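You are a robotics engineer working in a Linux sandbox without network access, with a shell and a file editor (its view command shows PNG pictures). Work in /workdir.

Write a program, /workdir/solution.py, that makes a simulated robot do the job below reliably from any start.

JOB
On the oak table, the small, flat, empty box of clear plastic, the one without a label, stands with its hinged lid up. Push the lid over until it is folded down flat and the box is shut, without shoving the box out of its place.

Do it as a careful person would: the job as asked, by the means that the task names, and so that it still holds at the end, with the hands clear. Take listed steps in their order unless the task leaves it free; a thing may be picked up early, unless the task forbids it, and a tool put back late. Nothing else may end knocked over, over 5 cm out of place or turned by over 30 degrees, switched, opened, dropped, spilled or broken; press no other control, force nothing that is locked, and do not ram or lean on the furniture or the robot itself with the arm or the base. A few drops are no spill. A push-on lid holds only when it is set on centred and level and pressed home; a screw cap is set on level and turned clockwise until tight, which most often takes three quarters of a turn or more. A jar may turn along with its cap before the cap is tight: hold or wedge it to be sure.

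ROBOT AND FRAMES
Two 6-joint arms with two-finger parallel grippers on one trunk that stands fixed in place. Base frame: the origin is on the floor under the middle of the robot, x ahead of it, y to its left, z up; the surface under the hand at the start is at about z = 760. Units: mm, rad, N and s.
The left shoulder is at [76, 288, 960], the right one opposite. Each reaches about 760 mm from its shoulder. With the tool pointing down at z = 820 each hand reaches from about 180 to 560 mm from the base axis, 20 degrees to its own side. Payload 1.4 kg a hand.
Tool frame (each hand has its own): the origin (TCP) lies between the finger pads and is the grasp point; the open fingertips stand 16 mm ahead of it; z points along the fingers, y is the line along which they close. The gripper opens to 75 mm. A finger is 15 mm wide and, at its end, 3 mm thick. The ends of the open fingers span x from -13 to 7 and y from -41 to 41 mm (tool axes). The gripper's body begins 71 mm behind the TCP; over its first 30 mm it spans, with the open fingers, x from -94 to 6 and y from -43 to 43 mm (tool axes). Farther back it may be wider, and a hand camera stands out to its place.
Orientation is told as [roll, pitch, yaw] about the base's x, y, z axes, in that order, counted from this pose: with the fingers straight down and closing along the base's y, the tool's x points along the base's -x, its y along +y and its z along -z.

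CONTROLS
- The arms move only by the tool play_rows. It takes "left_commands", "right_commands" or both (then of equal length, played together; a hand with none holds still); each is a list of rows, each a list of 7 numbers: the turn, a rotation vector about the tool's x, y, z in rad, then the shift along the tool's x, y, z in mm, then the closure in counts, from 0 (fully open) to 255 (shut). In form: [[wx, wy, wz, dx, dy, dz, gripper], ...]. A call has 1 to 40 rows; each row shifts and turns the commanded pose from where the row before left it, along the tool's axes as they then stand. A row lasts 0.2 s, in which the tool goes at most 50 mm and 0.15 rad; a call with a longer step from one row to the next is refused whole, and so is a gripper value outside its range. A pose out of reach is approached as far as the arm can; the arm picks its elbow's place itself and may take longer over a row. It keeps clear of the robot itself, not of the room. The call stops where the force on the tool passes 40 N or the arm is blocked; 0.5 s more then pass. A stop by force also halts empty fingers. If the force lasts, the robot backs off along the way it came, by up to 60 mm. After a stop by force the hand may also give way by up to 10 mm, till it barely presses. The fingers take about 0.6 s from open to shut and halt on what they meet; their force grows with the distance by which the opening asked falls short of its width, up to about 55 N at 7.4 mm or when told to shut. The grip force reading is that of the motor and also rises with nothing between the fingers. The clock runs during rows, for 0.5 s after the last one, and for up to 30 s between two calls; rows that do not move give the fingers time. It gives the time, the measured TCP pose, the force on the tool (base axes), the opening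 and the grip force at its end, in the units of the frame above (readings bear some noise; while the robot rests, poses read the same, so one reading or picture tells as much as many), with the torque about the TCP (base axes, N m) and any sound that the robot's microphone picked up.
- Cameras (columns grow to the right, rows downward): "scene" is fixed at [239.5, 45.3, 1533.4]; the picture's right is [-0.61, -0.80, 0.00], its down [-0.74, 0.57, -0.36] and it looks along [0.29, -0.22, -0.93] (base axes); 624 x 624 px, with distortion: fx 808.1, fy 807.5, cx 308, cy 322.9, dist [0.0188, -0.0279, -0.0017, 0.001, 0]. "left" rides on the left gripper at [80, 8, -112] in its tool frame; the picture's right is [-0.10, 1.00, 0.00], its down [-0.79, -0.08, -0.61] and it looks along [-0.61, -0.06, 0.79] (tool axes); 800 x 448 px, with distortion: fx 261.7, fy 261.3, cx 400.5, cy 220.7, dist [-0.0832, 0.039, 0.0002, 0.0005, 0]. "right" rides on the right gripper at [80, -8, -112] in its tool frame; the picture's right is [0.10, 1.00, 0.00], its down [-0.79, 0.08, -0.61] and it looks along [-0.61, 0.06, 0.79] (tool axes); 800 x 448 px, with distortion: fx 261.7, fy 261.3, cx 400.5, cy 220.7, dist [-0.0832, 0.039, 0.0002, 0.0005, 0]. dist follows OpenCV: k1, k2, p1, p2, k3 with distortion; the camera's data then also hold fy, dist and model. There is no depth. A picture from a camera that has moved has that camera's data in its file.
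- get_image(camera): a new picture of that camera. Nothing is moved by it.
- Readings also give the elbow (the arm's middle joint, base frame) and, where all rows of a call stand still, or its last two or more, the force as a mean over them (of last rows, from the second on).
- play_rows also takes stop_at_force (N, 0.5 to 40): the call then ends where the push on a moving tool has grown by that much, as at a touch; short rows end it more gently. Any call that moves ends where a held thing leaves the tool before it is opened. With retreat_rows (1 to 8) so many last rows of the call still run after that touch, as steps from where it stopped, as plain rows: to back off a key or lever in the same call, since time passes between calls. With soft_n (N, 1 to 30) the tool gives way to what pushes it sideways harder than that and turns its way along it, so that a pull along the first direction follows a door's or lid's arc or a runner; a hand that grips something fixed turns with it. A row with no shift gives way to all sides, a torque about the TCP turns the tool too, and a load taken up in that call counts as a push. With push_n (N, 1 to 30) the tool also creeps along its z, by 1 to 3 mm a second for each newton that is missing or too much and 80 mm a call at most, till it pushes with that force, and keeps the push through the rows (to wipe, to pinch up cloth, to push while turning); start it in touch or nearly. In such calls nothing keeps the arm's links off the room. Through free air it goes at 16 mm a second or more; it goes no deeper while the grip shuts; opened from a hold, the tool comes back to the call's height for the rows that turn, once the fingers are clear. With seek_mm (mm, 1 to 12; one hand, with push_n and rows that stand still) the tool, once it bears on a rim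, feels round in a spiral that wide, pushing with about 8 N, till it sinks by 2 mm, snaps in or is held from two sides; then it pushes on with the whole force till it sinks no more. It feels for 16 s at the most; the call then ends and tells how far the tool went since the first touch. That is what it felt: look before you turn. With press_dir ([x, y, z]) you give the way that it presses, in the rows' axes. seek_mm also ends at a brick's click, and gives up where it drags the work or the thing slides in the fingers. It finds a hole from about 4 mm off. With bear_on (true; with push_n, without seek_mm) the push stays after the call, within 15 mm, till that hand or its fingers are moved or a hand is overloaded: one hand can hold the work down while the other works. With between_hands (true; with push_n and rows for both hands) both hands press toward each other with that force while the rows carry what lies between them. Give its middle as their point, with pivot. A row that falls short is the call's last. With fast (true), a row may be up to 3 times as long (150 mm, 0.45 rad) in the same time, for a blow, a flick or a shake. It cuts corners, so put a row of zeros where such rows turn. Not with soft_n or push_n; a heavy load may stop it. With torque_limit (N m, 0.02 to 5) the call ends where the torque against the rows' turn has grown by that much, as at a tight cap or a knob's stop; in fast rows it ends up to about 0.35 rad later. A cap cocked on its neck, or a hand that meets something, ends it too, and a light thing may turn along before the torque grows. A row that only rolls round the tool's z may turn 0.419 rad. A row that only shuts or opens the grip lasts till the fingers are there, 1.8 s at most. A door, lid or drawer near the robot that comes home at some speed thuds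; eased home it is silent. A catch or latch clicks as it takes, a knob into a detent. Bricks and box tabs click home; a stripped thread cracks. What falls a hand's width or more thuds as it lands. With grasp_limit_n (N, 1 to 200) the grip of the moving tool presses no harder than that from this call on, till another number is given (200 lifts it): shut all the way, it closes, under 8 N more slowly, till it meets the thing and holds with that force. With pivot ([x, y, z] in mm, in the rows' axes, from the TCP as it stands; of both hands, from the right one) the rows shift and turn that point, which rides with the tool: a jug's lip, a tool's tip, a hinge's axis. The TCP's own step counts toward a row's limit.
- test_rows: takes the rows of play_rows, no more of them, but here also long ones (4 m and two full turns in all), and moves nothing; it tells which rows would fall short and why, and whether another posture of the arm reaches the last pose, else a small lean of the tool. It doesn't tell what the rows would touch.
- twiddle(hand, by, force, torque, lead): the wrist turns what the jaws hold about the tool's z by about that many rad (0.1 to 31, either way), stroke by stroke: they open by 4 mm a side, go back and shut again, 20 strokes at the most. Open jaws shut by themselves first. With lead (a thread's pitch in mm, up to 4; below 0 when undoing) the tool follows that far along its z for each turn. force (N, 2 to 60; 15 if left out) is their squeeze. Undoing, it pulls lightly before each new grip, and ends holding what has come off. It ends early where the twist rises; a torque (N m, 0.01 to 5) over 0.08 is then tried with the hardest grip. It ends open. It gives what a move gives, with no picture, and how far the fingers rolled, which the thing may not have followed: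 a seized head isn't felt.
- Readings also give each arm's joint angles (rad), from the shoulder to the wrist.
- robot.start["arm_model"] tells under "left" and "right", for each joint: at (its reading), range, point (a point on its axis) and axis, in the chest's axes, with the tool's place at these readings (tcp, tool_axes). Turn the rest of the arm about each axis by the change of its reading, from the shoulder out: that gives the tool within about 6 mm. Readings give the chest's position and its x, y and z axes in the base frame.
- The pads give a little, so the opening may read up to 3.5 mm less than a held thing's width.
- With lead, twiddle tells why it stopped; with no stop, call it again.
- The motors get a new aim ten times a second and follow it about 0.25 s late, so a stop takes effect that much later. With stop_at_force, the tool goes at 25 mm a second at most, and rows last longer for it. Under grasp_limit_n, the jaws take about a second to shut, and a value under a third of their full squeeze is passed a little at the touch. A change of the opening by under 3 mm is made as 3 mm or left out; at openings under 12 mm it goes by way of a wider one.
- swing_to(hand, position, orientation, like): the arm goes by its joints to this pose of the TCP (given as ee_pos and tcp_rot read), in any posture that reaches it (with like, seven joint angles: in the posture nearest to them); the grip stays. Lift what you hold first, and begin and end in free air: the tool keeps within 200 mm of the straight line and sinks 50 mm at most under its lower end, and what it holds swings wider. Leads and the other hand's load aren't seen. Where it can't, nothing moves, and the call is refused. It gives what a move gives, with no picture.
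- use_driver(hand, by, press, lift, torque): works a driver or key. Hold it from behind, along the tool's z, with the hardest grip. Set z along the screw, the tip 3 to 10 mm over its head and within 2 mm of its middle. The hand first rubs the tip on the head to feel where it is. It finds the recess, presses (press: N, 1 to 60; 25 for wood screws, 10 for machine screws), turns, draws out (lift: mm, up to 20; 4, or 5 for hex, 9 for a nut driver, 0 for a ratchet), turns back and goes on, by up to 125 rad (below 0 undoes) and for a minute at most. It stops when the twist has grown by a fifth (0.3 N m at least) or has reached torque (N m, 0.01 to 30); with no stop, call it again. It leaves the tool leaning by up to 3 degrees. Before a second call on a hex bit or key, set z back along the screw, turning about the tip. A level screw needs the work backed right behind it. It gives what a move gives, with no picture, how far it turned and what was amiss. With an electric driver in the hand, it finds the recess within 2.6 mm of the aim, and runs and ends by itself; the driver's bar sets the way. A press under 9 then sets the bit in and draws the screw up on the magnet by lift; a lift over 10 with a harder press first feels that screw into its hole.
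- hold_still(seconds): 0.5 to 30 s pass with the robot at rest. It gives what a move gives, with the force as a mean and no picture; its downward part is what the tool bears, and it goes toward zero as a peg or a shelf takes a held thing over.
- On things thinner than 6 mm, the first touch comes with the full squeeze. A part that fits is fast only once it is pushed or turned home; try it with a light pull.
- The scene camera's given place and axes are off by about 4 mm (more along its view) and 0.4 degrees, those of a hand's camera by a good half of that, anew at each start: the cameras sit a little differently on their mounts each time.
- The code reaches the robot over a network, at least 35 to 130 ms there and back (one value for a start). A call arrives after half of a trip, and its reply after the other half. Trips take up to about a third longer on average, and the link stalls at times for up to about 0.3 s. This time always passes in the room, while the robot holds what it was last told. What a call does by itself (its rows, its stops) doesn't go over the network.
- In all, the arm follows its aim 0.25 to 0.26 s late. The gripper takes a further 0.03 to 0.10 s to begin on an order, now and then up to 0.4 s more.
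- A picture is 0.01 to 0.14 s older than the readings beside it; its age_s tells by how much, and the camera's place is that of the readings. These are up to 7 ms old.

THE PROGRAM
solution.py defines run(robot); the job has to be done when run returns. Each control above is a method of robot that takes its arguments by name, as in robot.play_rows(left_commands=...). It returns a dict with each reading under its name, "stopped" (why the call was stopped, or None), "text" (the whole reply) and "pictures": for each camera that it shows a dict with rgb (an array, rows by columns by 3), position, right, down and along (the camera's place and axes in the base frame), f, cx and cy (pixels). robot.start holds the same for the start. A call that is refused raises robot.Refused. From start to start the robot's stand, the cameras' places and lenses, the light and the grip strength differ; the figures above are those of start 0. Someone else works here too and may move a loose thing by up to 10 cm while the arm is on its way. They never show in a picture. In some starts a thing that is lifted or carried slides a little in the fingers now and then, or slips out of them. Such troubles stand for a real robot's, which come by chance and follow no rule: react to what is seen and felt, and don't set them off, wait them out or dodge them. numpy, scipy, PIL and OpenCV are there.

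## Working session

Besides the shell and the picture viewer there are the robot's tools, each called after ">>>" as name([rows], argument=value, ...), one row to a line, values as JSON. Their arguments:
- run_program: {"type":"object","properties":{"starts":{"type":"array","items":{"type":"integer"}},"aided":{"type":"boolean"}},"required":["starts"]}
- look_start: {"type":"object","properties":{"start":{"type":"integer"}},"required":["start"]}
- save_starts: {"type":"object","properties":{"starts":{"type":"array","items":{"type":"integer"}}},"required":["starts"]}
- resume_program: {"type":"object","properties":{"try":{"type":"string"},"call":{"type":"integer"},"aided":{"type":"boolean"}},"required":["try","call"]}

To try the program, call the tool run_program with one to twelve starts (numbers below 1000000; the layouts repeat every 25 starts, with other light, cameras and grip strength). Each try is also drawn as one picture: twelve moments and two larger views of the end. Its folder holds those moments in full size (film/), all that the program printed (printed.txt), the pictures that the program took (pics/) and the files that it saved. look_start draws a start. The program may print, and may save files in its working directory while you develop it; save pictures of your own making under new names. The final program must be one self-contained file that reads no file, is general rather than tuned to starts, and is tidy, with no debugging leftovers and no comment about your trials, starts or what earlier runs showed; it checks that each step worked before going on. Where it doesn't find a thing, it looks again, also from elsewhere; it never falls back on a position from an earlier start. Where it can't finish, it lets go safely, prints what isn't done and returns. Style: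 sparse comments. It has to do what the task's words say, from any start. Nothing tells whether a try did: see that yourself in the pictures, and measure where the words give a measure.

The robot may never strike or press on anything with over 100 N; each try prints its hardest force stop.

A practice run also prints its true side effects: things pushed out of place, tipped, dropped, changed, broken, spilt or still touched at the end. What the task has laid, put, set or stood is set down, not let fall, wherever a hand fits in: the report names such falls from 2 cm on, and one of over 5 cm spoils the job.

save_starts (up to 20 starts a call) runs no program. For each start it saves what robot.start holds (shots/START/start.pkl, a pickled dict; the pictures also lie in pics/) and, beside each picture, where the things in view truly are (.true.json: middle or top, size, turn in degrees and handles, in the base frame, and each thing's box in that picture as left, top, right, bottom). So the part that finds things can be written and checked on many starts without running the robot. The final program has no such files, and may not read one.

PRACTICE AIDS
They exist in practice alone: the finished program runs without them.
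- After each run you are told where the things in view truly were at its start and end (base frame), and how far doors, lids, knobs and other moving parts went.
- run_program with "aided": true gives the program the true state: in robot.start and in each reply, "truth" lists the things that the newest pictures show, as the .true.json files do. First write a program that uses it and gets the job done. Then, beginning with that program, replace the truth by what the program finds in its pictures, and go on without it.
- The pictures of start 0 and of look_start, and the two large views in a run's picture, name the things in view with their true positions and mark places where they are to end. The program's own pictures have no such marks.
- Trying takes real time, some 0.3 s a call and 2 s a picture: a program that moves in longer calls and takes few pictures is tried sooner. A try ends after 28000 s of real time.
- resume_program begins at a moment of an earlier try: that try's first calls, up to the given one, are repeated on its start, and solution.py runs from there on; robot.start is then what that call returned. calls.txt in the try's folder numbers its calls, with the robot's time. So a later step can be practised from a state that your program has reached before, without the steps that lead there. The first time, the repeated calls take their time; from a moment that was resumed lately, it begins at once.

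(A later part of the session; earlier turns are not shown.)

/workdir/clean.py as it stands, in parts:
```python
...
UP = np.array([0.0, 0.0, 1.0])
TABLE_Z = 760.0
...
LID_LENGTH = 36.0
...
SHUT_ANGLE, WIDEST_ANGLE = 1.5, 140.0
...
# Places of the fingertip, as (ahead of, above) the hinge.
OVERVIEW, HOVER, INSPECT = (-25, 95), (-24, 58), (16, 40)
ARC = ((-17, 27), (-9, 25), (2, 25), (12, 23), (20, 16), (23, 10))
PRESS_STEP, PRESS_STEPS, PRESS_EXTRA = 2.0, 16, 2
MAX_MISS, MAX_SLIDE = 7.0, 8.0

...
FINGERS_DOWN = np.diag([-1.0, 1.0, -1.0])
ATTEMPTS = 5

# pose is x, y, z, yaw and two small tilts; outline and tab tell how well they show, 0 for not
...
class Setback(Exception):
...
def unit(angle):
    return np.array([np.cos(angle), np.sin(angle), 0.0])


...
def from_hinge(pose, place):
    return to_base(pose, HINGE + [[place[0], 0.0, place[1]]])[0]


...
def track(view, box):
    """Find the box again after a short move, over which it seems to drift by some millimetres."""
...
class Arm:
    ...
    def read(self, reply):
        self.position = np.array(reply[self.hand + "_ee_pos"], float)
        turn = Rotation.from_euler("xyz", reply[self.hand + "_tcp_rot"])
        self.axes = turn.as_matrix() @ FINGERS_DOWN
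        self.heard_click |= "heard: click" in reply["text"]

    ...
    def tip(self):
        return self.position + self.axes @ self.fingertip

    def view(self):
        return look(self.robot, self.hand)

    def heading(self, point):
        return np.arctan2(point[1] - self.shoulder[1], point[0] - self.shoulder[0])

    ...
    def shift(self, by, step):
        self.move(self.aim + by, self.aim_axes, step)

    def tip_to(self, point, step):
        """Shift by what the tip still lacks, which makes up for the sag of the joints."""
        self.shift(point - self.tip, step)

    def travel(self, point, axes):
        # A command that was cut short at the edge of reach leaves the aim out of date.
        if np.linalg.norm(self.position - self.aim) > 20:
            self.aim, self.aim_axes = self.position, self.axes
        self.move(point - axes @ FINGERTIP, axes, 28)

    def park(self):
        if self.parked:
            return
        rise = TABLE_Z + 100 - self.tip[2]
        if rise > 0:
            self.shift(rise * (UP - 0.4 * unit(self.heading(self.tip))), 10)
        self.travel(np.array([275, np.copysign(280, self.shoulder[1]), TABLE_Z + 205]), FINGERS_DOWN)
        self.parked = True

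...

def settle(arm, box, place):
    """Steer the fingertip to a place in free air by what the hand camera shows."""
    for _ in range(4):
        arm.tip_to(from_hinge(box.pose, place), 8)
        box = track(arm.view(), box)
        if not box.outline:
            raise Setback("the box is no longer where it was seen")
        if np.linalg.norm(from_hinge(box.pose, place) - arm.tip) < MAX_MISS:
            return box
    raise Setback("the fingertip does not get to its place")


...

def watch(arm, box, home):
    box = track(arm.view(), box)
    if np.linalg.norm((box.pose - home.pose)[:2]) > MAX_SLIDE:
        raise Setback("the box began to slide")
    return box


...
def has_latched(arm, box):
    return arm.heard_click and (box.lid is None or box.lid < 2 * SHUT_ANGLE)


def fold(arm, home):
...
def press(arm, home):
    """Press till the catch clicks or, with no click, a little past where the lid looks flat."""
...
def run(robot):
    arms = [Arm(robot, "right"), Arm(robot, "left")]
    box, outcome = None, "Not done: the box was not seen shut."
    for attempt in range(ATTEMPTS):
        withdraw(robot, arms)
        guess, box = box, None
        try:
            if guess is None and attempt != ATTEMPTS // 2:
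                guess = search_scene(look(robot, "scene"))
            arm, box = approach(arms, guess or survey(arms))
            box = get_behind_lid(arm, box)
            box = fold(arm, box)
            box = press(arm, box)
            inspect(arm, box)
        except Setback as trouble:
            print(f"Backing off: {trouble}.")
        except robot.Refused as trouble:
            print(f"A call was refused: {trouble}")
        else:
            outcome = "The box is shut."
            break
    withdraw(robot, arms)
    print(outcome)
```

>>> run_program(starts=[13,16,23,24,25,26,27,28,29,30,31,32])

```text
start 13: the program ran to its end; ended at 74 s after 52 calls; force stops 0; side effects: none; picture: runs/010_start13/film.png
truly, at the start (base frame, mm): flat parts box lid middle [575.0, 25.0, 789.0], turned to 90.0 degrees (shut 0.0, open 170.0); insulating tape middle [445.0, 10.0, 769.0], turned 90.0 degrees; pliers middle [453.0, -199.0, 768.0], turned 94.0 degrees; servo extension lead middle [559.0, 223.0, 761.0]; silver hex driver middle [574.0, -26.0, 763.0], turned 90.0 degrees; corner zip bag middle [545.0, 285.0, 761.0], turned 90.0 degrees; deep-dish wheel middle [586.0, -183.0, 765.0], turned 100.0 degrees; silver can motor middle [597.0, 180.0, 767.0], turned -10.0 degrees; long silver screw middle [505.0, 346.0, 762.0], turned 90.0 degrees; purple speed controller middle [606.0, 134.0, 765.0], turned 62.0 degrees; deep-dish wheel middle [605.0, -123.0, 765.0], turned -11.0 degrees; brown screw carton lid middle [575.0, -248.0, 773.0], turned 93.0 degrees; bare-ended red wire middle [598.0, 192.0, 762.0]; black cap screw middle [471.0, 381.0, 766.0], turned 88.0 degrees; fan bag middle [593.0, 85.0, 762.0], turned 90.0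 degrees; flat parts box middle [593.0, 34.0, 765.0], turned 114.0 degrees
truly, at the end (base frame, mm): flat parts box lid middle [588.0, 30.0, 773.0], turned to -0.0 degrees (shut 0.0, open 170.0); pliers middle [453.0, -199.0, 768.0], turned 94.0 degrees; black cap screw middle [471.0, 381.0, 766.0], turned 88.0 degrees; parts tray middle [455.0, 420.0, 770.0], turned 88.0 degrees; long silver screw middle [505.0, 346.0, 762.0], turned 90.0 degrees; long silver screw middle [526.0, 340.0, 762.0], turned 90.0 degrees; corner zip bag middle [545.0, 285.0, 761.0], turned 90.0 degrees; servo extension lead middle [559.0, 223.0, 761.0]; brown screw carton lid middle [575.0, -248.0, 773.0], turned 93.0 degrees; brown screw carton middle [575.0, -248.0, 768.0], turned 93.0 degrees; 300 mAh battery pack middle [550.0, 422.0, 765.0], turned 84.0 degrees; 300 mAh pack plug middle [528.0, 456.0, 763.0], turned -168.0 degrees; insulating tape middle [445.0, 10.0, 769.0], turned 90.0 degrees; hex driver middle [420.0, 590.0, 766.0], turned 94.0 degrees; red battery lead middle [546.0, 451.0, 764.0]; deep-dish wheel middle [586.0, -183.0, 765.0], turned 100.0 degrees
truly, parts that move: flat parts box lid turns from 0 (shut) to 170 (open) degrees: 90 at the start, -0 to 90 on the way, -0 at the end; labelled parts box lid turns from 0 (shut) to 170 (open) degrees: -0 at the start, -0 to -0 on the way, -0 at the end
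Backing off: the box began to slide.
The box is shut.

start 16: the program ran to its end; ended at 53 s after 44 calls; force stops 0; side effects: none; picture: runs/010_start16/film.png
truly, at the start (base frame, mm): flat parts box lid middle [575.0, -25.0, 789.0], turned to 90.0 degrees (shut 0.0, open 170.0); pliers middle [453.0, -249.0, 768.0], turned 94.0 degrees; insulating tape middle [445.0, -40.0, 769.0], turned 90.0 degrees; deep-dish wheel middle [586.0, -233.0, 765.0], turned 100.0 degrees; silver hex driver middle [574.0, -76.0, 763.0], turned 90.0 degrees; deep-dish wheel middle [605.0, -173.0, 765.0], turned -11.0 degrees; brown screw carton lid middle [575.0, -298.0, 773.0], turned 93.0 degrees; brown screw carton middle [575.0, -298.0, 768.0], turned 93.0 degrees; deep-dish wheel middle [617.0, -208.0, 765.0], turned -48.0 degrees; small red plug middle [591.0, -44.0, 762.0], turned 105.0 degrees; grey-spoked wheel middle [628.0, -147.0, 764.0], turned 63.0 degrees; flat parts box middle [593.0, -16.0, 765.0], turned 114.0 degrees; deep-dish wheel middle [634.0, -237.0, 765.0], turned -122.0 degrees; grey-spoked wheel middle [649.0, -167.0, 764.0], turned 26.0 degrees; deep-dish wheel middle [655.0, -204.0, 765.0], turned -85.0 degrees; tiny beige plug middle [658.0, -182.0, 761.0], turned -160.0 degrees
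truly, at the end (base frame, mm): flat parts box lid middle [592.0, -17.0, 773.0], turned to -0.0 degrees (shut 0.0, open 170.0); pliers middle [453.0, -249.0, 768.0], turned 94.0 degrees; parts tray middle [455.0, 370.0, 770.0], turned 88.0 degrees; black cap screw middle [471.0, 331.0, 766.0], turned 88.0 degrees; black cap screw middle [485.0, 334.0, 766.0], turned 88.0 degrees; long silver screw middle [505.0, 296.0, 762.0], turned 90.0 degrees; long silver screw middle [526.0, 290.0, 762.0], turned 90.0 degrees; hex driver middle [420.0, 540.0, 766.0], turned 94.0 degrees; corner zip bag middle [545.0, 235.0, 761.0], turned 90.0 degrees; 300 mAh pack plug middle [528.0, 406.0, 763.0], turned -168.0 degrees; 300 mAh battery pack middle [550.0, 372.0, 765.0], turned 84.0 degrees; insulating tape middle [445.0, -40.0, 769.0], turned 90.0 degrees; brown screw carton lid middle [575.0, -298.0, 773.0], turned 93.0 degrees; red battery lead middle [546.0, 401.0, 764.0]; brown screw carton middle [575.0, -298.0, 768.0], turned 93.0 degrees; black battery lead middle [548.0, 403.0, 764.0]
truly, parts that move: flat parts box lid turns from 0 (shut) to 170 (open) degrees: 90 at the start, -0 to 90 on the way, -0 at the end; labelled parts box lid turns from 0 (shut) to 170 (open) degrees: -0 at the start, -0 to -0 on the way, -0 at the end
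The box is shut.

start 23: the program ran to its end; ended at 44 s after 36 calls; force stops 0; side effects: none; picture: runs/010_start23/film.png
truly, at the start (base frame, mm): flat parts box lid middle [575.0, -25.0, 789.0], turned to 90.0 degrees (shut 0.0, open 170.0); pliers middle [453.0, -249.0, 768.0], turned 94.0 degrees; insulating tape middle [445.0, -40.0, 769.0], turned 90.0 degrees; brown screw carton lid middle [575.0, -298.0, 773.0], turned 93.0 degrees; deep-dish wheel middle [586.0, -233.0, 765.0], turned 100.0 degrees; servo extension lead middle [559.0, 173.0, 761.0]; brown screw carton middle [575.0, -298.0, 768.0], turned 93.0 degrees; corner zip bag middle [545.0, 235.0, 761.0], turned 90.0 degrees; deep-dish wheel middle [605.0, -173.0, 765.0], turned -11.0 degrees; silver hex driver middle [574.0, -76.0, 763.0], turned 90.0 degrees; deep-dish wheel middle [617.0, -208.0, 765.0], turned -48.0 degrees; silver can motor middle [597.0, 130.0, 767.0], turned -10.0 degrees; bare-ended red wire middle [598.0, 142.0, 762.0]; purple speed controller middle [606.0, 84.0, 765.0], turned 62.0 degrees; grey-spoked wheel middle [628.0, -147.0, 764.0], turned 63.0 degrees; parts tray middle [455.0, 370.0, 770.0], turned 88.0 degrees
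truly, at the end (base frame, mm): flat parts box lid middle [593.0, -17.0, 773.0], turned to -0.0 degrees (shut 0.0, open 170.0); pliers middle [453.0, -249.0, 768.0], turned 94.0 degrees; parts tray middle [455.0, 370.0, 770.0], turned 88.0 degrees; hex driver middle [420.0, 540.0, 766.0], turned 94.0 degrees; corner zip bag middle [545.0, 235.0, 761.0], turned 90.0 degrees; 300 mAh pack plug middle [528.0, 406.0, 763.0], turned -168.0 degrees; insulating tape middle [445.0, -40.0, 769.0], turned 90.0 degrees; 300 mAh battery pack middle [550.0, 372.0, 765.0], turned 84.0 degrees; brown screw carton lid middle [575.0, -298.0, 773.0], turned 93.0 degrees; brown screw carton middle [575.0, -298.0, 768.0], turned 93.0 degrees; servo extension lead middle [559.0, 173.0, 761.0]; deep-dish wheel middle [586.0, -233.0, 765.0], turned 100.0 degrees; deep-dish wheel middle [605.0, -173.0, 765.0], turned -11.0 degrees; deep-dish wheel middle [617.0, -208.0, 765.0], turned -48.0 degrees; bare-ended red wire middle [598.0, 142.0, 762.0]; silver can motor middle [597.0, 130.0, 767.0], turned -10.0 degrees
truly, parts that move: flat parts box lid turns from 0 (shut) to 170 (open) degrees: 90 at the start, -0 to 90 on the way, -0 at the end; labelled parts box lid turns from 0 (shut) to 170 (open) degrees: -0 at the start, -0 to -0 on the way, -0 at the end
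The box is shut.

start 24: the program ran to its end; ended at 49 s after 42 calls; force stops 0; side effects: none; picture: runs/010_start24/film.png
truly, at the start (base frame, mm): flat parts box lid middle [575.0, -25.0, 789.0], turned to 90.0 degrees (shut 0.0, open 170.0); servo extension lead middle [559.0, 173.0, 761.0]; corner zip bag middle [545.0, 235.0, 761.0], turned 90.0 degrees; insulating tape middle [445.0, -40.0, 769.0], turned 90.0 degrees; parts tray middle [455.0, 370.0, 770.0], turned 88.0 degrees; pliers middle [453.0, -249.0, 768.0], turned 94.0 degrees; silver can motor middle [597.0, 130.0, 767.0], turned -10.0 degrees; bare-ended red wire middle [598.0, 142.0, 762.0]; servo socket middle [613.0, 154.0, 762.0], turned 30.0 degrees; purple speed controller middle [606.0, 84.0, 765.0], turned 62.0 degrees; servo plug middle [623.0, 166.0, 762.0], turned -5.0 degrees; black motor wire middle [620.0, 110.0, 762.0]; fan bag middle [593.0, 35.0, 762.0], turned 90.0 degrees; gold bullet plug middle [632.0, 135.0, 761.0], turned 118.0 degrees; black controller lead middle [635.0, 105.0, 761.0]; 300 mAh battery pack middle [550.0, 372.0, 765.0], turned 84.0 degrees
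truly, at the end (base frame, mm): flat parts box lid middle [592.0, -17.0, 773.0], turned to -0.0 degrees (shut 0.0, open 170.0); pliers middle [453.0, -249.0, 768.0], turned 94.0 degrees; black cap screw middle [465.0, 317.0, 766.0], turned 88.0 degrees; parts tray middle [455.0, 370.0, 770.0], turned 88.0 degrees; black cap screw middle [471.0, 331.0, 766.0], turned 88.0 degrees; black cap screw middle [427.0, 423.0, 766.0], turned 88.0 degrees; black cap screw middle [485.0, 334.0, 766.0], turned 88.0 degrees; long silver screw middle [505.0, 296.0, 762.0], turned 90.0 degrees; black cap screw middle [474.0, 422.0, 766.0], turned 88.0 degrees; long silver screw middle [526.0, 290.0, 762.0], turned 90.0 degrees; hex driver middle [420.0, 540.0, 766.0], turned 94.0 degrees; corner zip bag middle [545.0, 235.0, 761.0], turned 90.0 degrees; 300 mAh pack plug middle [528.0, 406.0, 763.0], turned -168.0 degrees; 300 mAh battery pack middle [550.0, 372.0, 765.0], turned 84.0 degrees; insulating tape middle [445.0, -40.0, 769.0], turned 90.0 degrees; brown screw carton lid middle [575.0, -298.0, 773.0], turned 93.0 degrees
truly, parts that move: flat parts box lid turns from 0 (shut) to 170 (open) degrees: 90 at the start, -0 to 90 on the way, -0 at the end; labelled parts box lid turns from 0 (shut) to 170 (open) degrees: -0 at the start, -0 to -0 on the way, -0 at the end
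The box is shut.

start 25: the program ran to its end; ended at 68 s after 56 calls; force stops 0; side effects: none; picture: runs/010_start25/film.png
truly, at the start (base frame, mm): flat parts box lid middle [575.0, -75.0, 789.0], turned to 90.0 degrees (shut 0.0, open 170.0); pliers middle [453.0, -299.0, 768.0], turned 94.0 degrees; insulating tape middle [445.0, -90.0, 769.0], turned 90.0 degrees; servo extension lead middle [559.0, 123.0, 761.0]; corner zip bag middle [545.0, 185.0, 761.0], turned 90.0 degrees; parts tray middle [455.0, 320.0, 770.0], turned 88.0 degrees; silver hex driver middle [574.0, -126.0, 763.0], turned 90.0 degrees; silver can motor middle [597.0, 80.0, 767.0], turned -10.0 degrees; deep-dish wheel middle [586.0, -283.0, 765.0], turned 100.0 degrees; bare-ended red wire middle [598.0, 92.0, 762.0]; brown screw carton lid middle [575.0, -348.0, 773.0], turned 93.0 degrees; deep-dish wheel middle [605.0, -223.0, 765.0], turned -11.0 degrees; brown screw carton middle [575.0, -348.0, 768.0], turned 93.0 degrees; servo socket middle [613.0, 104.0, 762.0], turned 30.0 degrees; purple speed controller middle [606.0, 34.0, 765.0], turned 62.0 degrees; small red plug middle [591.0, -94.0, 762.0], turned 105.0 degrees
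truly, at the end (base frame, mm): flat parts box lid middle [593.0, -67.0, 773.0], turned to -0.0 degrees (shut 0.0, open 170.0); parts tray middle [455.0, 320.0, 770.0], turned 88.0 degrees; pliers middle [453.0, -299.0, 768.0], turned 94.0 degrees; black cap screw middle [465.0, 267.0, 766.0], turned 88.0 degrees; black cap screw middle [471.0, 281.0, 766.0], turned 88.0 degrees; black cap screw middle [480.0, 269.0, 766.0], turned 88.0 degrees; black cap screw middle [485.0, 284.0, 766.0], turned 88.0 degrees; black cap screw middle [474.0, 372.0, 766.0], turned 88.0 degrees; hex driver middle [420.0, 490.0, 766.0], turned 94.0 degrees; long silver screw middle [505.0, 246.0, 762.0], turned 90.0 degrees; insulating tape middle [445.0, -90.0, 769.0], turned 90.0 degrees; long silver screw middle [526.0, 240.0, 762.0], turned 90.0 degrees; 300 mAh pack plug middle [528.0, 356.0, 763.0], turned -168.0 degrees; 300 mAh battery pack middle [550.0, 322.0, 765.0], turned 84.0 degrees; red battery lead middle [546.0, 351.0, 764.0]; black battery lead middle [548.0, 353.0, 764.0]
truly, parts that move: flat parts box lid turns from 0 (shut) to 170 (open) degrees: 90 at the start, -0 to 90 on the way, -0 at the end; labelled parts box lid turns from 0 (shut) to 170 (open) degrees: -0 at the start, -0 to -0 on the way, -0 at the end
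Backing off: the fingertip does not get to its place.
The box is shut.

start 26: the program ran to its end; ended at 43 s after 34 calls; force stops 0; side effects: none; picture: runs/010_start26/film.png
truly, at the start (base frame, mm): flat parts box lid middle [575.0, 25.0, 789.0], turned to 90.0 degrees (shut 0.0, open 170.0); insulating tape middle [445.0, 10.0, 769.0], turned 90.0 degrees; pliers middle [453.0, -199.0, 768.0], turned 94.0 degrees; servo extension lead middle [559.0, 223.0, 761.0]; silver can motor middle [597.0, 180.0, 767.0], turned -10.0 degrees; corner zip bag middle [545.0, 285.0, 761.0], turned 90.0 degrees; bare-ended red wire middle [598.0, 192.0, 762.0]; purple speed controller middle [606.0, 134.0, 765.0], turned 62.0 degrees; fan bag middle [593.0, 85.0, 762.0], turned 90.0 degrees; flat parts box middle [593.0, 34.0, 765.0], turned 114.0 degrees; servo socket middle [613.0, 204.0, 762.0], turned 30.0 degrees; black motor wire middle [620.0, 160.0, 762.0]; small cooling fan middle [616.0, 82.0, 762.0], turned 90.0 degrees; small red plug middle [591.0, 6.0, 762.0], turned 105.0 degrees; servo plug middle [623.0, 216.0, 762.0], turned -5.0 degrees; gold bullet plug middle [632.0, 185.0, 761.0], turned 118.0 degrees
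truly, at the end (base frame, mm): flat parts box lid middle [593.0, 33.0, 773.0], turned to -0.0 degrees (shut 0.0, open 170.0); pliers middle [453.0, -199.0, 768.0], turned 94.0 degrees; black cap screw middle [471.0, 381.0, 766.0], turned 88.0 degrees; parts tray middle [455.0, 420.0, 770.0], turned 88.0 degrees; black cap screw middle [485.0, 384.0, 766.0], turned 88.0 degrees; long silver screw middle [505.0, 346.0, 762.0], turned 90.0 degrees; long silver screw middle [526.0, 340.0, 762.0], turned 90.0 degrees; corner zip bag middle [545.0, 285.0, 761.0], turned 90.0 degrees; black cap screw middle [474.0, 472.0, 766.0], turned 88.0 degrees; servo extension lead middle [559.0, 223.0, 761.0]; brown screw carton lid middle [575.0, -248.0, 773.0], turned 93.0 degrees; brown screw carton middle [575.0, -248.0, 768.0], turned 93.0 degrees; 300 mAh battery pack middle [550.0, 422.0, 765.0], turned 84.0 degrees; 300 mAh pack plug middle [528.0, 456.0, 763.0], turned -168.0 degrees; insulating tape middle [445.0, 10.0, 769.0], turned 90.0 degrees; hex driver middle [420.0, 590.0, 766.0], turned 94.0 degrees
truly, parts that move: flat parts box lid turns from 0 (shut) to 170 (open) degrees: 90 at the start, -0 to 90 on the way, -0 at the end; labelled parts box lid turns from 0 (shut) to 170 (open) degrees: -0 at the start, -0 to -0 on the way, -0 at the end
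The box is shut.

start 27: the program ran to its end; ended at 45 s after 38 calls; force stops 0; side effects: none; picture: runs/010_start27/film.png
truly, at the start (base frame, mm): flat parts box lid middle [575.0, -24.0, 789.0], turned to 90.0 degrees (shut 0.0, open 170.0); servo extension lead middle [559.0, 173.0, 761.0]; corner zip bag middle [545.0, 235.0, 761.0], turned 90.0 degrees; parts tray middle [455.0, 370.0, 770.0], turned 88.0 degrees; insulating tape middle [445.0, -40.0, 769.0], turned 90.0 degrees; silver can motor middle [597.0, 130.0, 767.0], turned -10.0 degrees; bare-ended red wire middle [598.0, 142.0, 762.0]; pliers middle [453.0, -248.0, 768.0], turned 94.0 degrees; servo socket middle [613.0, 155.0, 762.0], turned 30.0 degrees; purple speed controller middle [606.0, 84.0, 765.0], turned 62.0 degrees; servo plug middle [623.0, 166.0, 762.0], turned -5.0 degrees; black motor wire middle [620.0, 110.0, 762.0]; 300 mAh battery pack middle [550.0, 372.0, 765.0], turned 84.0 degrees; gold bullet plug middle [632.0, 135.0, 761.0], turned 118.0 degrees; fan bag middle [593.0, 35.0, 762.0], turned 90.0 degrees; black controller lead middle [634.0, 105.0, 761.0]
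truly, at the end (base frame, mm): flat parts box lid middle [593.0, -17.0, 773.0], turned to -0.0 degrees (shut 0.0, open 170.0); pliers middle [453.0, -248.0, 768.0], turned 94.0 degrees; black cap screw middle [465.0, 318.0, 766.0], turned 88.0 degrees; parts tray middle [455.0, 370.0, 770.0], turned 88.0 degrees; black cap screw middle [480.0, 319.0, 766.0], turned 88.0 degrees; long silver screw middle [505.0, 296.0, 762.0], turned 90.0 degrees; long silver screw middle [526.0, 290.0, 762.0], turned 90.0 degrees; hex driver middle [420.0, 540.0, 766.0], turned 94.0 degrees; corner zip bag middle [545.0, 235.0, 761.0], turned 90.0 degrees; 300 mAh pack plug middle [528.0, 406.0, 763.0], turned -168.0 degrees; 300 mAh battery pack middle [550.0, 372.0, 765.0], turned 84.0 degrees; brown screw carton lid middle [575.0, -298.0, 773.0], turned 93.0 degrees; insulating tape middle [445.0, -40.0, 769.0], turned 90.0 degrees; brown screw carton middle [575.0, -298.0, 768.0], turned 93.0 degrees; servo extension lead middle [559.0, 173.0, 761.0]; deep-dish wheel middle [586.0, -233.0, 765.0], turned 100.0 degrees
truly, parts that move: flat parts box lid turns from 0 (shut) to 170 (open) degrees: 90 at the start, -0 to 90 on the way, -0 at the end; labelled parts box lid turns from 0 (shut) to 170 (open) degrees: -0 at the start, -0 to -0 on the way, -0 at the end
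The box is shut.

start 28: the program ran to its end; ended at 42 s after 36 calls; force stops 0; side effects: none; picture: runs/010_start28/film.png
truly, at the start (base frame, mm): flat parts box lid middle [575.0, -75.0, 789.0], turned to 90.0 degrees (shut 0.0, open 170.0); insulating tape middle [445.0, -90.0, 769.0], turned 90.0 degrees; servo extension lead middle [559.0, 123.0, 761.0]; corner zip bag middle [545.0, 185.0, 761.0], turned 90.0 degrees; pliers middle [453.0, -299.0, 768.0], turned 94.0 degrees; parts tray middle [455.0, 320.0, 770.0], turned 88.0 degrees; silver can motor middle [597.0, 80.0, 767.0], turned -10.0 degrees; purple speed controller middle [606.0, 34.0, 765.0], turned 62.0 degrees; fan bag middle [593.0, -15.0, 762.0], turned 90.0 degrees; black motor wire middle [620.0, 60.0, 762.0]; flat parts box middle [593.0, -66.0, 765.0], turned 114.0 degrees; small cooling fan middle [616.0, -18.0, 762.0], turned 90.0 degrees; black controller lead middle [635.0, 55.0, 761.0]; small red plug middle [591.0, -94.0, 762.0], turned 105.0 degrees; 300 mAh battery pack middle [550.0, 322.0, 765.0], turned 84.0 degrees; silver hex driver middle [574.0, -126.0, 763.0], turned 90.0 degrees
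truly, at the end (base frame, mm): flat parts box lid middle [592.0, -67.0, 773.0], turned to -0.0 degrees (shut 0.0, open 170.0); parts tray middle [455.0, 320.0, 770.0], turned 88.0 degrees; pliers middle [453.0, -299.0, 768.0], turned 94.0 degrees; hex driver middle [420.0, 490.0, 766.0], turned 94.0 degrees; insulating tape middle [445.0, -90.0, 769.0], turned 90.0 degrees; long silver screw middle [526.0, 240.0, 762.0], turned 90.0 degrees; 300 mAh battery pack middle [550.0, 322.0, 765.0], turned 84.0 degrees; corner zip bag middle [545.0, 185.0, 761.0], turned 90.0 degrees; brown screw carton lid middle [575.0, -348.0, 773.0], turned 93.0 degrees; brown screw carton middle [575.0, -348.0, 768.0], turned 93.0 degrees; deep-dish wheel middle [586.0, -283.0, 765.0], turned 100.0 degrees; hex driver middle [462.0, 518.0, 766.0], turned -99.0 degrees; servo extension lead middle [559.0, 123.0, 761.0]; hex driver middle [508.0, 498.0, 766.0], turned -78.0 degrees; deep-dish wheel middle [605.0, -223.0, 765.0], turned -11.0 degrees; silver hex driver middle [574.0, -126.0, 763.0], turned 90.0 degrees
truly, parts that move: flat parts box lid turns from 0 (shut) to 170 (open) degrees: 90 at the start, -0 to 90 on the way, -0 at the end; labelled parts box lid turns from 0 (shut) to 170 (open) degrees: -0 at the start, -0 to -0 on the way, -0 at the end
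The box is shut.

start 29: the program ran to its end; ended at 40 s after 30 calls; force stops 0; side effects: none; picture: runs/010_start29/film.png
truly, at the start (base frame, mm): flat parts box lid middle [575.0, 26.0, 789.0], turned to 90.0 degrees (shut 0.0, open 170.0); pliers middle [453.0, -198.0, 768.0], turned 94.0 degrees; insulating tape middle [445.0, 10.0, 769.0], turned 90.0 degrees; servo extension lead middle [559.0, 223.0, 761.0]; brown screw carton lid middle [575.0, -248.0, 773.0], turned 93.0 degrees; deep-dish wheel middle [586.0, -183.0, 765.0], turned 100.0 degrees; brown screw carton middle [575.0, -248.0, 768.0], turned 93.0 degrees; corner zip bag middle [545.0, 285.0, 761.0], turned 90.0 degrees; silver hex driver middle [574.0, -26.0, 763.0], turned 90.0 degrees; deep-dish wheel middle [605.0, -123.0, 765.0], turned -11.0 degrees; silver can motor middle [597.0, 180.0, 767.0], turned -10.0 degrees; deep-dish wheel middle [617.0, -158.0, 765.0], turned -48.0 degrees; parts tray middle [455.0, 420.0, 770.0], turned 88.0 degrees; purple speed controller middle [606.0, 134.0, 765.0], turned 62.0 degrees; small red plug middle [591.0, 6.0, 762.0], turned 105.0 degrees; fan bag middle [593.0, 85.0, 762.0], turned 90.0 degrees
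truly, at the end (base frame, mm): flat parts box lid middle [593.0, 34.0, 773.0], turned to -0.0 degrees (shut 0.0, open 170.0); pliers middle [453.0, -198.0, 768.0], turned 94.0 degrees; parts tray middle [455.0, 420.0, 770.0], turned 88.0 degrees; corner zip bag middle [545.0, 285.0, 761.0], turned 90.0 degrees; servo extension lead middle [559.0, 223.0, 761.0]; brown screw carton lid middle [575.0, -248.0, 773.0], turned 93.0 degrees; brown screw carton middle [575.0, -248.0, 768.0], turned 93.0 degrees; 300 mAh battery pack middle [550.0, 422.0, 765.0], turned 84.0 degrees; insulating tape middle [445.0, 10.0, 769.0], turned 90.0 degrees; hex driver middle [420.0, 590.0, 766.0], turned 94.0 degrees; deep-dish wheel middle [586.0, -183.0, 765.0], turned 100.0 degrees; silver can motor middle [597.0, 180.0, 767.0], turned -10.0 degrees; bare-ended red wire middle [598.0, 192.0, 762.0]; grey parts carton lid middle [610.0, -406.0, 787.0], turned -177.0 degrees; servo socket middle [613.0, 205.0, 762.0], turned 30.0 degrees; grey parts carton middle [610.0, -406.0, 777.0], turned -177.0 degrees
truly, parts that move: flat parts box lid turns from 0 (shut) to 170 (open) degrees: 90 at the start, -0 to 90 on the way, -0 at the end; labelled parts box lid turns from 0 (shut) to 170 (open) degrees: -0 at the start, -0 to -0 on the way, -0 at the end
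The box is shut.

start 30: the program ran to its end; ended at 46 s after 40 calls; force stops 0; side effects: none; picture: runs/010_start30/film.png
truly, at the start (base frame, mm): flat parts box lid middle [575.0, -25.0, 789.0], turned to 90.0 degrees (shut 0.0, open 170.0); pliers middle [453.0, -249.0, 768.0], turned 94.0 degrees; insulating tape middle [445.0, -40.0, 769.0], turned 90.0 degrees; servo extension lead middle [559.0, 173.0, 761.0]; deep-dish wheel middle [586.0, -233.0, 765.0], turned 100.0 degrees; brown screw carton lid middle [575.0, -298.0, 773.0], turned 93.0 degrees; corner zip bag middle [545.0, 235.0, 761.0], turned 90.0 degrees; brown screw carton middle [575.0, -298.0, 768.0], turned 93.0 degrees; silver hex driver middle [574.0, -76.0, 763.0], turned 90.0 degrees; deep-dish wheel middle [605.0, -173.0, 765.0], turned -11.0 degrees; silver can motor middle [597.0, 130.0, 767.0], turned -10.0 degrees; bare-ended red wire middle [598.0, 142.0, 762.0]; purple speed controller middle [606.0, 84.0, 765.0], turned 62.0 degrees; deep-dish wheel middle [617.0, -208.0, 765.0], turned -48.0 degrees; fan bag middle [593.0, 35.0, 762.0], turned 90.0 degrees; servo socket middle [613.0, 154.0, 762.0], turned 30.0 degrees
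truly, at the end (base frame, mm): flat parts box lid middle [593.0, -16.0, 773.0], turned to -0.0 degrees (shut 0.0, open 170.0); pliers middle [453.0, -249.0, 768.0], turned 94.0 degrees; parts tray middle [455.0, 370.0, 770.0], turned 88.0 degrees; black cap screw middle [471.0, 331.0, 766.0], turned 88.0 degrees; black cap screw middle [427.0, 423.0, 766.0], turned 88.0 degrees; black cap screw middle [485.0, 334.0, 766.0], turned 88.0 degrees; long silver screw middle [505.0, 296.0, 762.0], turned 90.0 degrees; black cap screw middle [474.0, 422.0, 766.0], turned 88.0 degrees; long silver screw middle [526.0, 290.0, 762.0], turned 90.0 degrees; hex driver middle [420.0, 540.0, 766.0], turned 94.0 degrees; corner zip bag middle [545.0, 235.0, 761.0], turned 90.0 degrees; 300 mAh pack plug middle [528.0, 406.0, 763.0], turned -168.0 degrees; 300 mAh battery pack middle [550.0, 372.0, 765.0], turned 84.0 degrees; insulating tape middle [445.0, -40.0, 769.0], turned 90.0 degrees; brown screw carton lid middle [575.0, -298.0, 773.0], turned 93.0 degrees; brown screw carton middle [575.0, -298.0, 768.0], turned 93.0 degrees
truly, parts that move: flat parts box lid turns from 0 (shut) to 170 (open) degrees: 90 at the start, -0 to 90 on the way, -0 at the end; labelled parts box lid turns from 0 (shut) to 170 (open) degrees: -0 at the start, -0 to -0 on the way, -0 at the end
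The box is shut.

start 31: the program ran to its end; ended at 47 s after 38 calls; force stops 0; side effects: none; picture: runs/010_start31/film.png
truly, at the start (base frame, mm): flat parts box lid middle [575.0, -75.0, 789.0], turned to 90.0 degrees (shut 0.0, open 170.0); insulating tape middle [445.0, -90.0, 769.0], turned 90.0 degrees; pliers middle [453.0, -299.0, 768.0], turned 94.0 degrees; servo extension lead middle [559.0, 123.0, 761.0]; corner zip bag middle [545.0, 185.0, 761.0], turned 90.0 degrees; parts tray middle [455.0, 320.0, 770.0], turned 88.0 degrees; silver can motor middle [597.0, 80.0, 767.0], turned -10.0 degrees; silver hex driver middle [574.0, -126.0, 763.0], turned 90.0 degrees; small red plug middle [591.0, -94.0, 762.0], turned 105.0 degrees; purple speed controller middle [606.0, 34.0, 765.0], turned 62.0 degrees; flat parts box middle [593.0, -66.0, 765.0], turned 114.0 degrees; servo socket middle [613.0, 104.0, 762.0], turned 30.0 degrees; fan bag middle [593.0, -15.0, 762.0], turned 90.0 degrees; servo plug middle [623.0, 116.0, 762.0], turned -5.0 degrees; deep-dish wheel middle [605.0, -223.0, 765.0], turned -11.0 degrees; deep-dish wheel middle [586.0, -283.0, 765.0], turned 100.0 degrees
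truly, at the end (base frame, mm): flat parts box lid middle [592.0, -67.0, 773.0], turned to -0.0 degrees (shut 0.0, open 170.0); parts tray middle [455.0, 320.0, 770.0], turned 88.0 degrees; pliers middle [453.0, -299.0, 768.0], turned 94.0 degrees; hex driver middle [420.0, 490.0, 766.0], turned 94.0 degrees; insulating tape middle [445.0, -90.0, 769.0], turned 90.0 degrees; 300 mAh pack plug middle [528.0, 356.0, 763.0], turned -168.0 degrees; 300 mAh battery pack middle [550.0, 322.0, 765.0], turned 84.0 degrees; corner zip bag middle [545.0, 185.0, 761.0], turned 90.0 degrees; brown screw carton lid middle [575.0, -348.0, 773.0], turned 93.0 degrees; brown screw carton middle [575.0, -348.0, 768.0], turned 93.0 degrees; deep-dish wheel middle [586.0, -283.0, 765.0], turned 100.0 degrees; servo extension lead middle [559.0, 123.0, 761.0]; hex driver middle [462.0, 518.0, 766.0], turned -99.0 degrees; deep-dish wheel middle [605.0, -223.0, 765.0], turned -11.0 degrees; hex driver middle [508.0, 498.0, 766.0], turned -78.0 degrees; silver hex driver middle [574.0, -126.0, 763.0], turned 90.0 degrees
truly, parts that move: flat parts box lid turns from 0 (shut) to 170 (open) degrees: 90 at the start, -0 to 90 on the way, -0 at the end; labelled parts box lid turns from 0 (shut) to 170 (open) degrees: -0 at the start, -0 to -0 on the way, -0 at the end
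The box is shut.

start 32: the program ran to its end; ended at 38 s after 30 calls; force stops 0; side effects: none; picture: runs/010_start32/film.png
truly, at the start (base frame, mm): flat parts box lid middle [575.0, 25.0, 789.0], turned to 90.0 degrees (shut 0.0, open 170.0); pliers middle [453.0, -199.0, 768.0], turned 94.0 degrees; insulating tape middle [445.0, 10.0, 769.0], turned 90.0 degrees; deep-dish wheel middle [586.0, -183.0, 765.0], turned 100.0 degrees; silver hex driver middle [574.0, -26.0, 763.0], turned 90.0 degrees; brown screw carton lid middle [575.0, -248.0, 773.0], turned 93.0 degrees; deep-dish wheel middle [605.0, -123.0, 765.0], turned -11.0 degrees; brown screw carton middle [575.0, -248.0, 768.0], turned 93.0 degrees; deep-dish wheel middle [617.0, -158.0, 765.0], turned -48.0 degrees; small red plug middle [591.0, 6.0, 762.0], turned 105.0 degrees; grey-spoked wheel middle [628.0, -97.0, 764.0], turned 63.0 degrees; servo extension lead middle [559.0, 223.0, 761.0]; flat parts box middle [593.0, 34.0, 765.0], turned 114.0 degrees; deep-dish wheel middle [634.0, -187.0, 765.0], turned -122.0 degrees; silver can motor middle [597.0, 180.0, 767.0], turned -10.0 degrees; grey-spoked wheel middle [649.0, -117.0, 764.0], turned 26.0 degrees
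truly, at the end (base frame, mm): flat parts box lid middle [593.0, 33.0, 773.0], turned to -0.0 degrees (shut 0.0, open 170.0); pliers middle [453.0, -199.0, 768.0], turned 94.0 degrees; black cap screw middle [471.0, 381.0, 766.0], turned 88.0 degrees; parts tray middle [455.0, 420.0, 770.0], turned 88.0 degrees; long silver screw middle [505.0, 346.0, 762.0], turned 90.0 degrees; long silver screw middle [526.0, 340.0, 762.0], turned 90.0 degrees; corner zip bag middle [545.0, 285.0, 761.0], turned 90.0 degrees; black cap screw middle [474.0, 472.0, 766.0], turned 88.0 degrees; servo extension lead middle [559.0, 223.0, 761.0]; brown screw carton lid middle [575.0, -248.0, 773.0], turned 93.0 degrees; brown screw carton middle [575.0, -248.0, 768.0], turned 93.0 degrees; 300 mAh battery pack middle [550.0, 422.0, 765.0], turned 84.0 degrees; 300 mAh pack plug middle [528.0, 456.0, 763.0], turned -168.0 degrees; insulating tape middle [445.0, 10.0, 769.0], turned 90.0 degrees; hex driver middle [420.0, 590.0, 766.0], turned 94.0 degrees; deep-dish wheel middle [586.0, -183.0, 765.0], turned 100.0 degrees
truly, parts that move: flat parts box lid turns from 0 (shut) to 170 (open) degrees: 90 at the start, -0 to 90 on the way, -0 at the end; labelled parts box lid turns from 0 (shut) to 170 (open) degrees: -0 at the start, -0 to -0 on the way, -0 at the end
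The box is shut.
```

```bash
cd /workdir && for s in 13 25; do echo == $s; cut -c1-150 runs/010_start$s/trace.txt; done; echo == 16; cut -c1-150 runs/010_start16/trace.txt | head -12
```

```text
== 13
search_scene [589.7  27.2 760. ] [23.3  0.   0. ] o0.64 lid 89.0 t0.16
search_near [588.9  18.8 747.9] [23.   6.7  1.2] o0.58 lid 89.5 t0.20 right t=9.7 tip [-36.   13.7 105.8] lag [-2.1 -2.4  4.1] lean 25 q4 1.12
track [594.1  17.9 749.9] [23.1  6.4  1.1] o0.61 lid 89.5 t0.22 right t=13.7 tip [-23.9   6.   60.2] lag [0.4 2.3 8.5] lean 25 q4 1.16
track [597.7  18.4 749.2] [23.   6.2  0.7] o0.65 lid 89.5 t0.26 right t=15.9 tip [-26.   -0.1  29.1] lag [2.2 2.3 9. ] lean 25 q4 1.23
track [599.5  18.8 749. ] [23.1  5.8  0.4] o0.66 lid 89.0 t0.28 right t=17.9 tip [-20.4  -0.1  24.1] lag [0.3 1.4 6.1] lean 25 q4 1.18
track [599.4  19.2 751.3] [22.8  5.9  0.5] o0.67 lid 89.0 t0.27 right t=20.1 tip [-8.2 -1.2 22.7] lag [1.2 1.  5.9] lean 25 q4 1.07
track [600.5  19.9 752.2] [24.   5.9  0.4] o0.68 lid 79.5 t0.26 right t=22.4 tip [ 0.4  0.1 24.1] lag [0.7 1.  6. ] lean 25 q4 0.96
track [601.8  20.8 754.2] [24.3  5.8  0.6] o0.64 lid 60.5 t0.23 right t=24.6 tip [10.7  0.3 21.4] lag [0.5 1.4 6.6] lean 25 q4 0.82
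track [604.9  21.6 755.4] [23.8  6.8  0.2] o0.62 lid 41.5 t0.20 right t=26.9 tip [17.4  0.1 15.4] lag [1.6 1.5 7.4] lean 25 q4 0.68
track [608.1  23.1 755.7] [24.1  6.7  0.2] o0.63 lid 27.5 t0.22 right t=29.0 tip [18.5 -0.   9.5] lag [0.7 1.2 7.8] lean 25 q4 0.60
   >> heard: click
search_near [586.5  17.7 750. ] [21.7  5.4  1.1] o0.59 lid -0.5 t0.20 right t=40.2 tip [-16.1  -5.1  98.9] lag [-2.5 -2.   3.3] lean 25 q4 1.03
track [589.   17.  748.7] [21.6  5.   0. ] o0.63 lid -0.5 t0.21 right t=43.8 tip [-21.4   0.5  65.8] lag [ 2.1 -0.   9.5] lean 25 q4 1.19
track [589.9  17.3 748.5] [22.1  5.4  0.3] o0.63 lid -0.5 t0.22 right t=45.7 tip [-25.7   1.2  55.6] lag [1.4 0.1 7.3] lean 25 q4 1.23
track [592.3  17.6 748.9] [22.6  5.9  0.3] o0.63 lid -0.5 t0.20 right t=47.8 tip [-25.9   1.8  28.3] lag [2.  1.  8.6] lean 25 q4 1.27
track [595.1  16.3 748.8] [22.4  5.7  0.1] o0.64 lid -0.5 t0.20 right t=49.9 tip [-19.7   2.5  23.5] lag [0.7 1.1 5.2] lean 25 q4 1.22
track [596.   15.8 749.9] [22.4  5.6  0.1] o0.65 lid -0.5 t0.21 right t=52.0 tip [-9.7  2.1 23.2] lag [-0.1  2.4  4.6] lean 25 q4 1.13
track [595.6  16.5 751.9] [22.3  5.5  0.1] o0.67 lid -0.5 t0.22 right t=54.3 tip [ 2.2 -1.5 24.2] lag [0.2 1.7 5.8] lean 25 q4 1.01
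track [596.2  17.  753.7] [22.   5.8  0.5] o0.67 lid 0.0 t0.22 right t=56.3 tip [12.  -0.8 21.7] lag [1.  1.3 6.2] lean 25 q4 0.90
track [597.6  17.9 754.2] [22.5  5.7  0.4] o0.69 lid 0.0 t0.21 right t=58.3 tip [17.4 -0.3 15.2] lag [0.  1.1 6.2] lean 25 q4 0.83
track [599.   18.8 755.1] [22.4  5.9  0.6] o0.66 lid 0.0 t0.21 right t=60.3 tip [21.3 -0.3  9. ] lag [-0.1  1.   6.2] lean 25 q4 0.77
track [598.7  18.7 755. ] [22.5  6.   0.5] o0.67 lid 0.0 t0.21 right t=61.8 tip [20.7 -0.2  8.4] lag [-0.6  1.   7.5] lean 25 q4 0.77
track [598.6  18.5 754.7] [22.6  5.8  0.6] o0.66 lid 0.0 t0.22 right t=63.3 tip [21.1 -0.4  8.3] lag [0.2 1.1 9.1] lean 25 q4 0.78
track [598.6  17.9 755.2] [22.6  5.2  0.5] o0.66 lid -0.5 t0.22 right t=67.2 tip [14.4 -0.7 24.5] lag [ -3.   -0.4 -13.3] lean 25 q4 0.72
== 25
search_scene [601.7 -68.2 760. ] [21.5  0.   0. ] o0.65 lid 90.5 t0.20
search_near [597.1 -59.8 765.8] [24.8 -3.1  0.1] o0.59 lid 90.5 t0.19 right t=8.4 tip [-22.5  -9.3  94.9] lag [-3.2 -1.4  3.7] lean 25 q4 1.36
track [594.1 -58.8 767.4] [25.  -2.9  0.2] o0.53 lid 90.5 t0.19 right t=13.1 tip [-17.   -2.6  60.6] lag [ 1.6 -0.1  8.4] lean 25 q4 1.41
track [593.5 -58.1 768.1] [25.6 -3.6  1. ] o0.51 lid 89.0 t0.20 right t=14.6 tip [-27.2   1.   46.3] lag [-1.5 -0.6 -3.4] lean 25 q4 1.47
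track [594.9 -59.5 768. ] [26.1 -4.3  1.3] o0.52 lid 88.0 t0.20 right t=16.1 tip [-27.4   1.8  52. ] lag [ -3.8  -2.3 -10.3] lean 25 q4 1.45
track [594.7 -59.9 766. ] [26.  -4.9  1.2] o0.54 lid 87.0 t0.20 right t=17.9 tip [-20.5   1.3  44.2] lag [-3.1 -0.1  3.6] lean 25 q4 1.45
track [593.4 -61.  767. ] [25.1 -4.3  0.7] o0.56 lid 88.5 t0.20 right t=19.6 tip [-17.4  -0.7  31.9] lag [1.7 1.8 9.5] lean 25 q4 1.47
track [593.1 -60.8 767.4] [25.5 -4.2  0.6] o0.58 lid 88.5 t0.25 right t=21.0 tip [-27.6   0.5  19.1] lag [-0.8  1.   1. ] lean 25 q4 1.52
track [593.1 -60.6 767.9] [25.9 -4.2  0.6] o0.58 lid 88.5 t0.24 right t=22.5 tip [-28.3   0.8  20.9] lag [-4.   0.1 -5.8] lean 25 q4 1.51
search_near [598.1 -60.1 765.2] [24.4 -3.5 -0. ] o0.52 lid 89.5 t0.19 right t=31.6 tip [-28.5   0.2  98.9] lag [-3.1 -1.1  2.9] lean 25 q4 1.36
track [594.9 -59.9 767.1] [24.9 -2.9  0.1] o0.53 lid 90.5 t0.19 right t=35.5 tip [-16.1  -1.3  62. ] lag [1.7 0.7 9.4] lean 25 q4 1.38
track [593.7 -59.3 768.4] [25.6 -3.7  0.7] o0.52 lid 89.5 t0.19 right t=37.0 tip [-26.4   0.3  45.9] lag [-1.3 -0.3 -2.2] lean 25 q4 1.44
track [596.2 -59.4 767.1] [26.8 -5.2  1. ] o0.50 lid 87.0 t0.20 right t=38.5 tip [-28.1   1.9  52.2] lag [ -4.   -1.6 -10.8] lean 25 q4 1.42
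track [595.5 -60.2 768.1] [25.8 -3.8  0.6] o0.52 lid 89.5 t0.19 right t=39.8 tip [-23.9   0.5  58.5] lag [-3.6 -0.9 -8.1] lean 25 q4 1.39
track [594.5 -60.6 766.3] [26.6 -4.6  0.9] o0.52 lid 88.0 t0.19 right t=41.6 tip [-15.1  -0.4  46.1] lag [1.4 1.3 7.9] lean 25 q4 1.41
track [593.4 -60.3 766.6] [26.  -4.3  0.6] o0.58 lid 88.5 t0.22 right t=43.3 tip [-23.2  -0.1  27. ] lag [1.2 2.4 7.6] lean 25 q4 1.48
track [592.8 -60.3 766.9] [25.4 -4.2  0.6] o0.58 lid 88.5 t0.22 right t=44.9 tip [-19.5  -0.7  23.6] lag [-1.2  1.   4.4] lean 25 q4 1.46
track [592.4 -59.1 766.8] [25.9 -4.1  0.4] o0.58 lid 89.0 t0.20 right t=47.1 tip [-9.9 -2.4 25.8] lag [-1.2 -0.5  5.2] lean 25 q4 1.39
track [592.9 -58.4 765.4] [25.7 -4.7  1. ] o0.57 lid 75.5 t0.18 right t=49.2 tip [ 2.5 -1.3 27. ] lag [-0.2 -1.   5.6] lean 25 q4 1.30
track [593.  -58.5 765.5] [25.6 -3.6  0.4] o0.51 lid 55.0 t0.18 right t=51.2 tip [11.9  0.4 23. ] lag [ 0.3 -0.4  5.9] lean 25 q4 1.22
track [593.  -58.7 764.6] [26.7 -3.8  0.2] o0.54 lid 31.0 t0.21 right t=53.4 tip [20.  -0.1 17.2] lag [ 0.1 -0.6  6.2] lean 25 q4 1.16
track [592.9 -59.4 763.7] [26.1 -4.   0.1] o0.54 lid 11.5 t0.16 right t=55.4 tip [20.6  0.1  9.7] lag [-2.1 -2.3  5. ] lean 25 q4 1.15
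track [592.8 -59.  764.2] [26.5 -4.2 -0. ] o0.55 lid 9.0 t0.17 right t=56.7 tip [20.9  0.7  9.5] lag [-1.8 -1.   7.3] lean 25 q4 1.15
   >> heard: click
track [592.1 -59.1 764.4] [26.7 -4.4 -0.1] o0.55 lid 0.0 t0.22 right t=58.0 tip [21.8  0.5  6.7] lag [-1.1 -0.6  6.7] lean 25 q4 1.15
track [594.8 -59.7 765. ] [26.3 -4.4 -0.1] o0.59 lid 0.0 t0.21 right t=61.9 tip [15.2  2.6 32.1] lag [-0.3  0.9 -6.6] lean 25 q4 1.15
== 16
search_scene [593.6 -13.4 760. ] [23.5  0.   0. ] o0.73 lid 89.5 t0.15
search_near [591.3  -8.7 769.3] [22.7  1.7  6.3] o0.56 lid 90.0 t0.19 right t=9.9 tip [-23.4   2.7  90. ] lag [ 0.8 -2.9  3.2] lean 25 q4 1.23
track [591.1 -10.9 768.9] [22.3  1.1  6.7] o0.56 lid 89.0 t0.21 right t=13.8 tip [-19.3   4.7  63.3] lag [2.3 0.2 8.2] lean 25 q4 1.29
track [592.3 -13.5 769.2] [22.2  1.   6.6] o0.57 lid 89.0 t0.21 right t=15.5 tip [-25.    4.3  51.9] lag [0.8 2.1 3. ] lean 25 q4 1.33
track [592.9 -14.7 770.2] [22.7  1.   6. ] o0.57 lid 89.5 t0.21 right t=16.9 tip [-26.2   1.6  50.9] lag [-1.2  2.7 -2.7] lean 25 q4 1.33
track [593.2 -14.2 770.3] [22.3  1.2  6.6] o0.55 lid 89.5 t0.20 right t=18.4 tip [-25.8  -2.5  56.1] lag [-1.5  0.  -4.9] lean 25 q4 1.30
track [591.3 -12.6 769.8] [22.7  1.2  6.5] o0.59 lid 89.5 t0.20 right t=20.4 tip [-18.   -3.   42.2] lag [ 3.5 -0.6  8.5] lean 25 q4 1.31
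track [591.  -14.2 769.6] [22.8  1.2  6.2] o0.60 lid 90.0 t0.24 right t=21.9 tip [-24.6   1.7  25.8] lag [ 2.  -0.5  6.3] lean 25 q4 1.38
track [591.5 -14.6 769.6] [22.7  1.2  6. ] o0.59 lid 90.0 t0.24 right t=24.0 tip [-18.9   1.4  24.9] lag [ 0.3 -0.   4.5] lean 25 q4 1.34
track [592.  -15.3 769.7] [22.3  1.1  6. ] o0.60 lid 89.5 t0.22 right t=26.1 tip [-10.    1.   24.8] lag [-0.8  0.1  4.3] lean 25 q4 1.27
track [593.  -16.4 769.5] [22.3  1.1  6.2] o0.60 lid 78.5 t0.26 right t=28.4 tip [ 1.6  1.5 26.1] lag [-0.7 -0.   5.3] lean 25 q4 1.18
track [593.6 -16.5 768.6] [22.9  0.9  6.2] o0.52 lid 57.0 t0.24 right t=30.7 tip [12.9  1.9 23.8] lag [-0.1  1.8  5.5] lean 25 q4 1.07
```

```bash
cd /workdir && cp clean.py clean_v4.py && python3 - <<'EOF'
s=open('clean.py').read()
def rep(a,b):
    global s
    assert s.count(a)==1,(a,s.count(a))
    s=s.replace(a,b)
rep('''OVERVIEW, HOVER, INSPECT = (-25, 95), (-24, 58), (16, 40)
ARC = ((-17, 27), (-9, 25), (2, 25), (12, 23), (20, 16), (23, 10))''','''OVERVIEW, HOVER, READY, INSPECT = (-25, 95), (-28, 58), (-24, 28), (22, 40)
ARC = ((-16, 28), (-8, 26), (2, 25), (12, 23), (20, 16), (23, 10))''')
rep('MAX_MISS, MAX_SLIDE = 7.0, 8.0','MAX_MISS, MAX_SLIDE = 9.0, 16.0')
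rep('''        rise = TABLE_Z + 100 - self.tip[2]
        if rise > 0:
            self.shift(rise * (UP - 0.4 * unit(self.heading(self.tip))), 10)
        self.travel(np.array([275, np.copysign(280, self.shoulder[1]), TABLE_Z + 205]), FINGERS_DOWN)
''','''        # The tip dips as the arm begins to draw in, so it goes straight up first.
        for height, inward in ((60, 0.0), (100, 0.6)):
            rise = TABLE_Z + height - self.tip[2]
            if rise > 0:
                self.shift(rise * (UP - inward * unit(self.heading(self.tip))), 10)
        self.travel(PARKING * [1, np.sign(self.shoulder[1]), 1], FINGERS_DOWN)
''')
rep('''ATTEMPTS = 5
''','''PARKING = np.array([275.0, 280.0, TABLE_Z + 205])
ATTEMPTS = 5
''')
a=s.index('def settle(');b=s.index('def watch(')
s=s[:a]+'''def steer(arm, box, place):
    arm.tip_to(from_hinge(box.pose, place), 8)
    box = track(arm.view(), box)
    if not box.outline:
        raise Setback("the box is no longer where it was seen")
    return box


def get_behind_lid(arm, box):
    if box.lid > WIDEST_ANGLE:
        raise Setback("the lid lies too far back to get behind it")
    recline = LID_LENGTH * (unit(np.radians(max(box.lid, 90)))[:2] - [0, 1])
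    box = steer(arm, box, HOVER + recline)
    for _ in range(4):
        box = steer(arm, box, READY + recline)
        if np.linalg.norm(from_hinge(box.pose, READY + recline) - arm.tip) < MAX_MISS:
            return box
    raise Setback("the fingertip does not get behind the lid")


'''+s[b:]
rep('''            box = get_behind_lid(arm, box)
            box = fold(arm, box)
            box = press(arm, box)
''','''            if not has_latched(arm, box):
                box = get_behind_lid(arm, box)
                box = fold(arm, box)
                box = press(arm, box)
''')
open('clean.py','w').write(s)
EOF
cat clean.py hooks.py > solution.py && cat >> solution.py <<'EOF'
_inspect=inspect
def inspect(arm,box):
    track(arm.view(),box); _inspect(arm,box)
EOF
python3 -c "import solution"; awk 'length>100' clean.py
```

```text
(no output)
```

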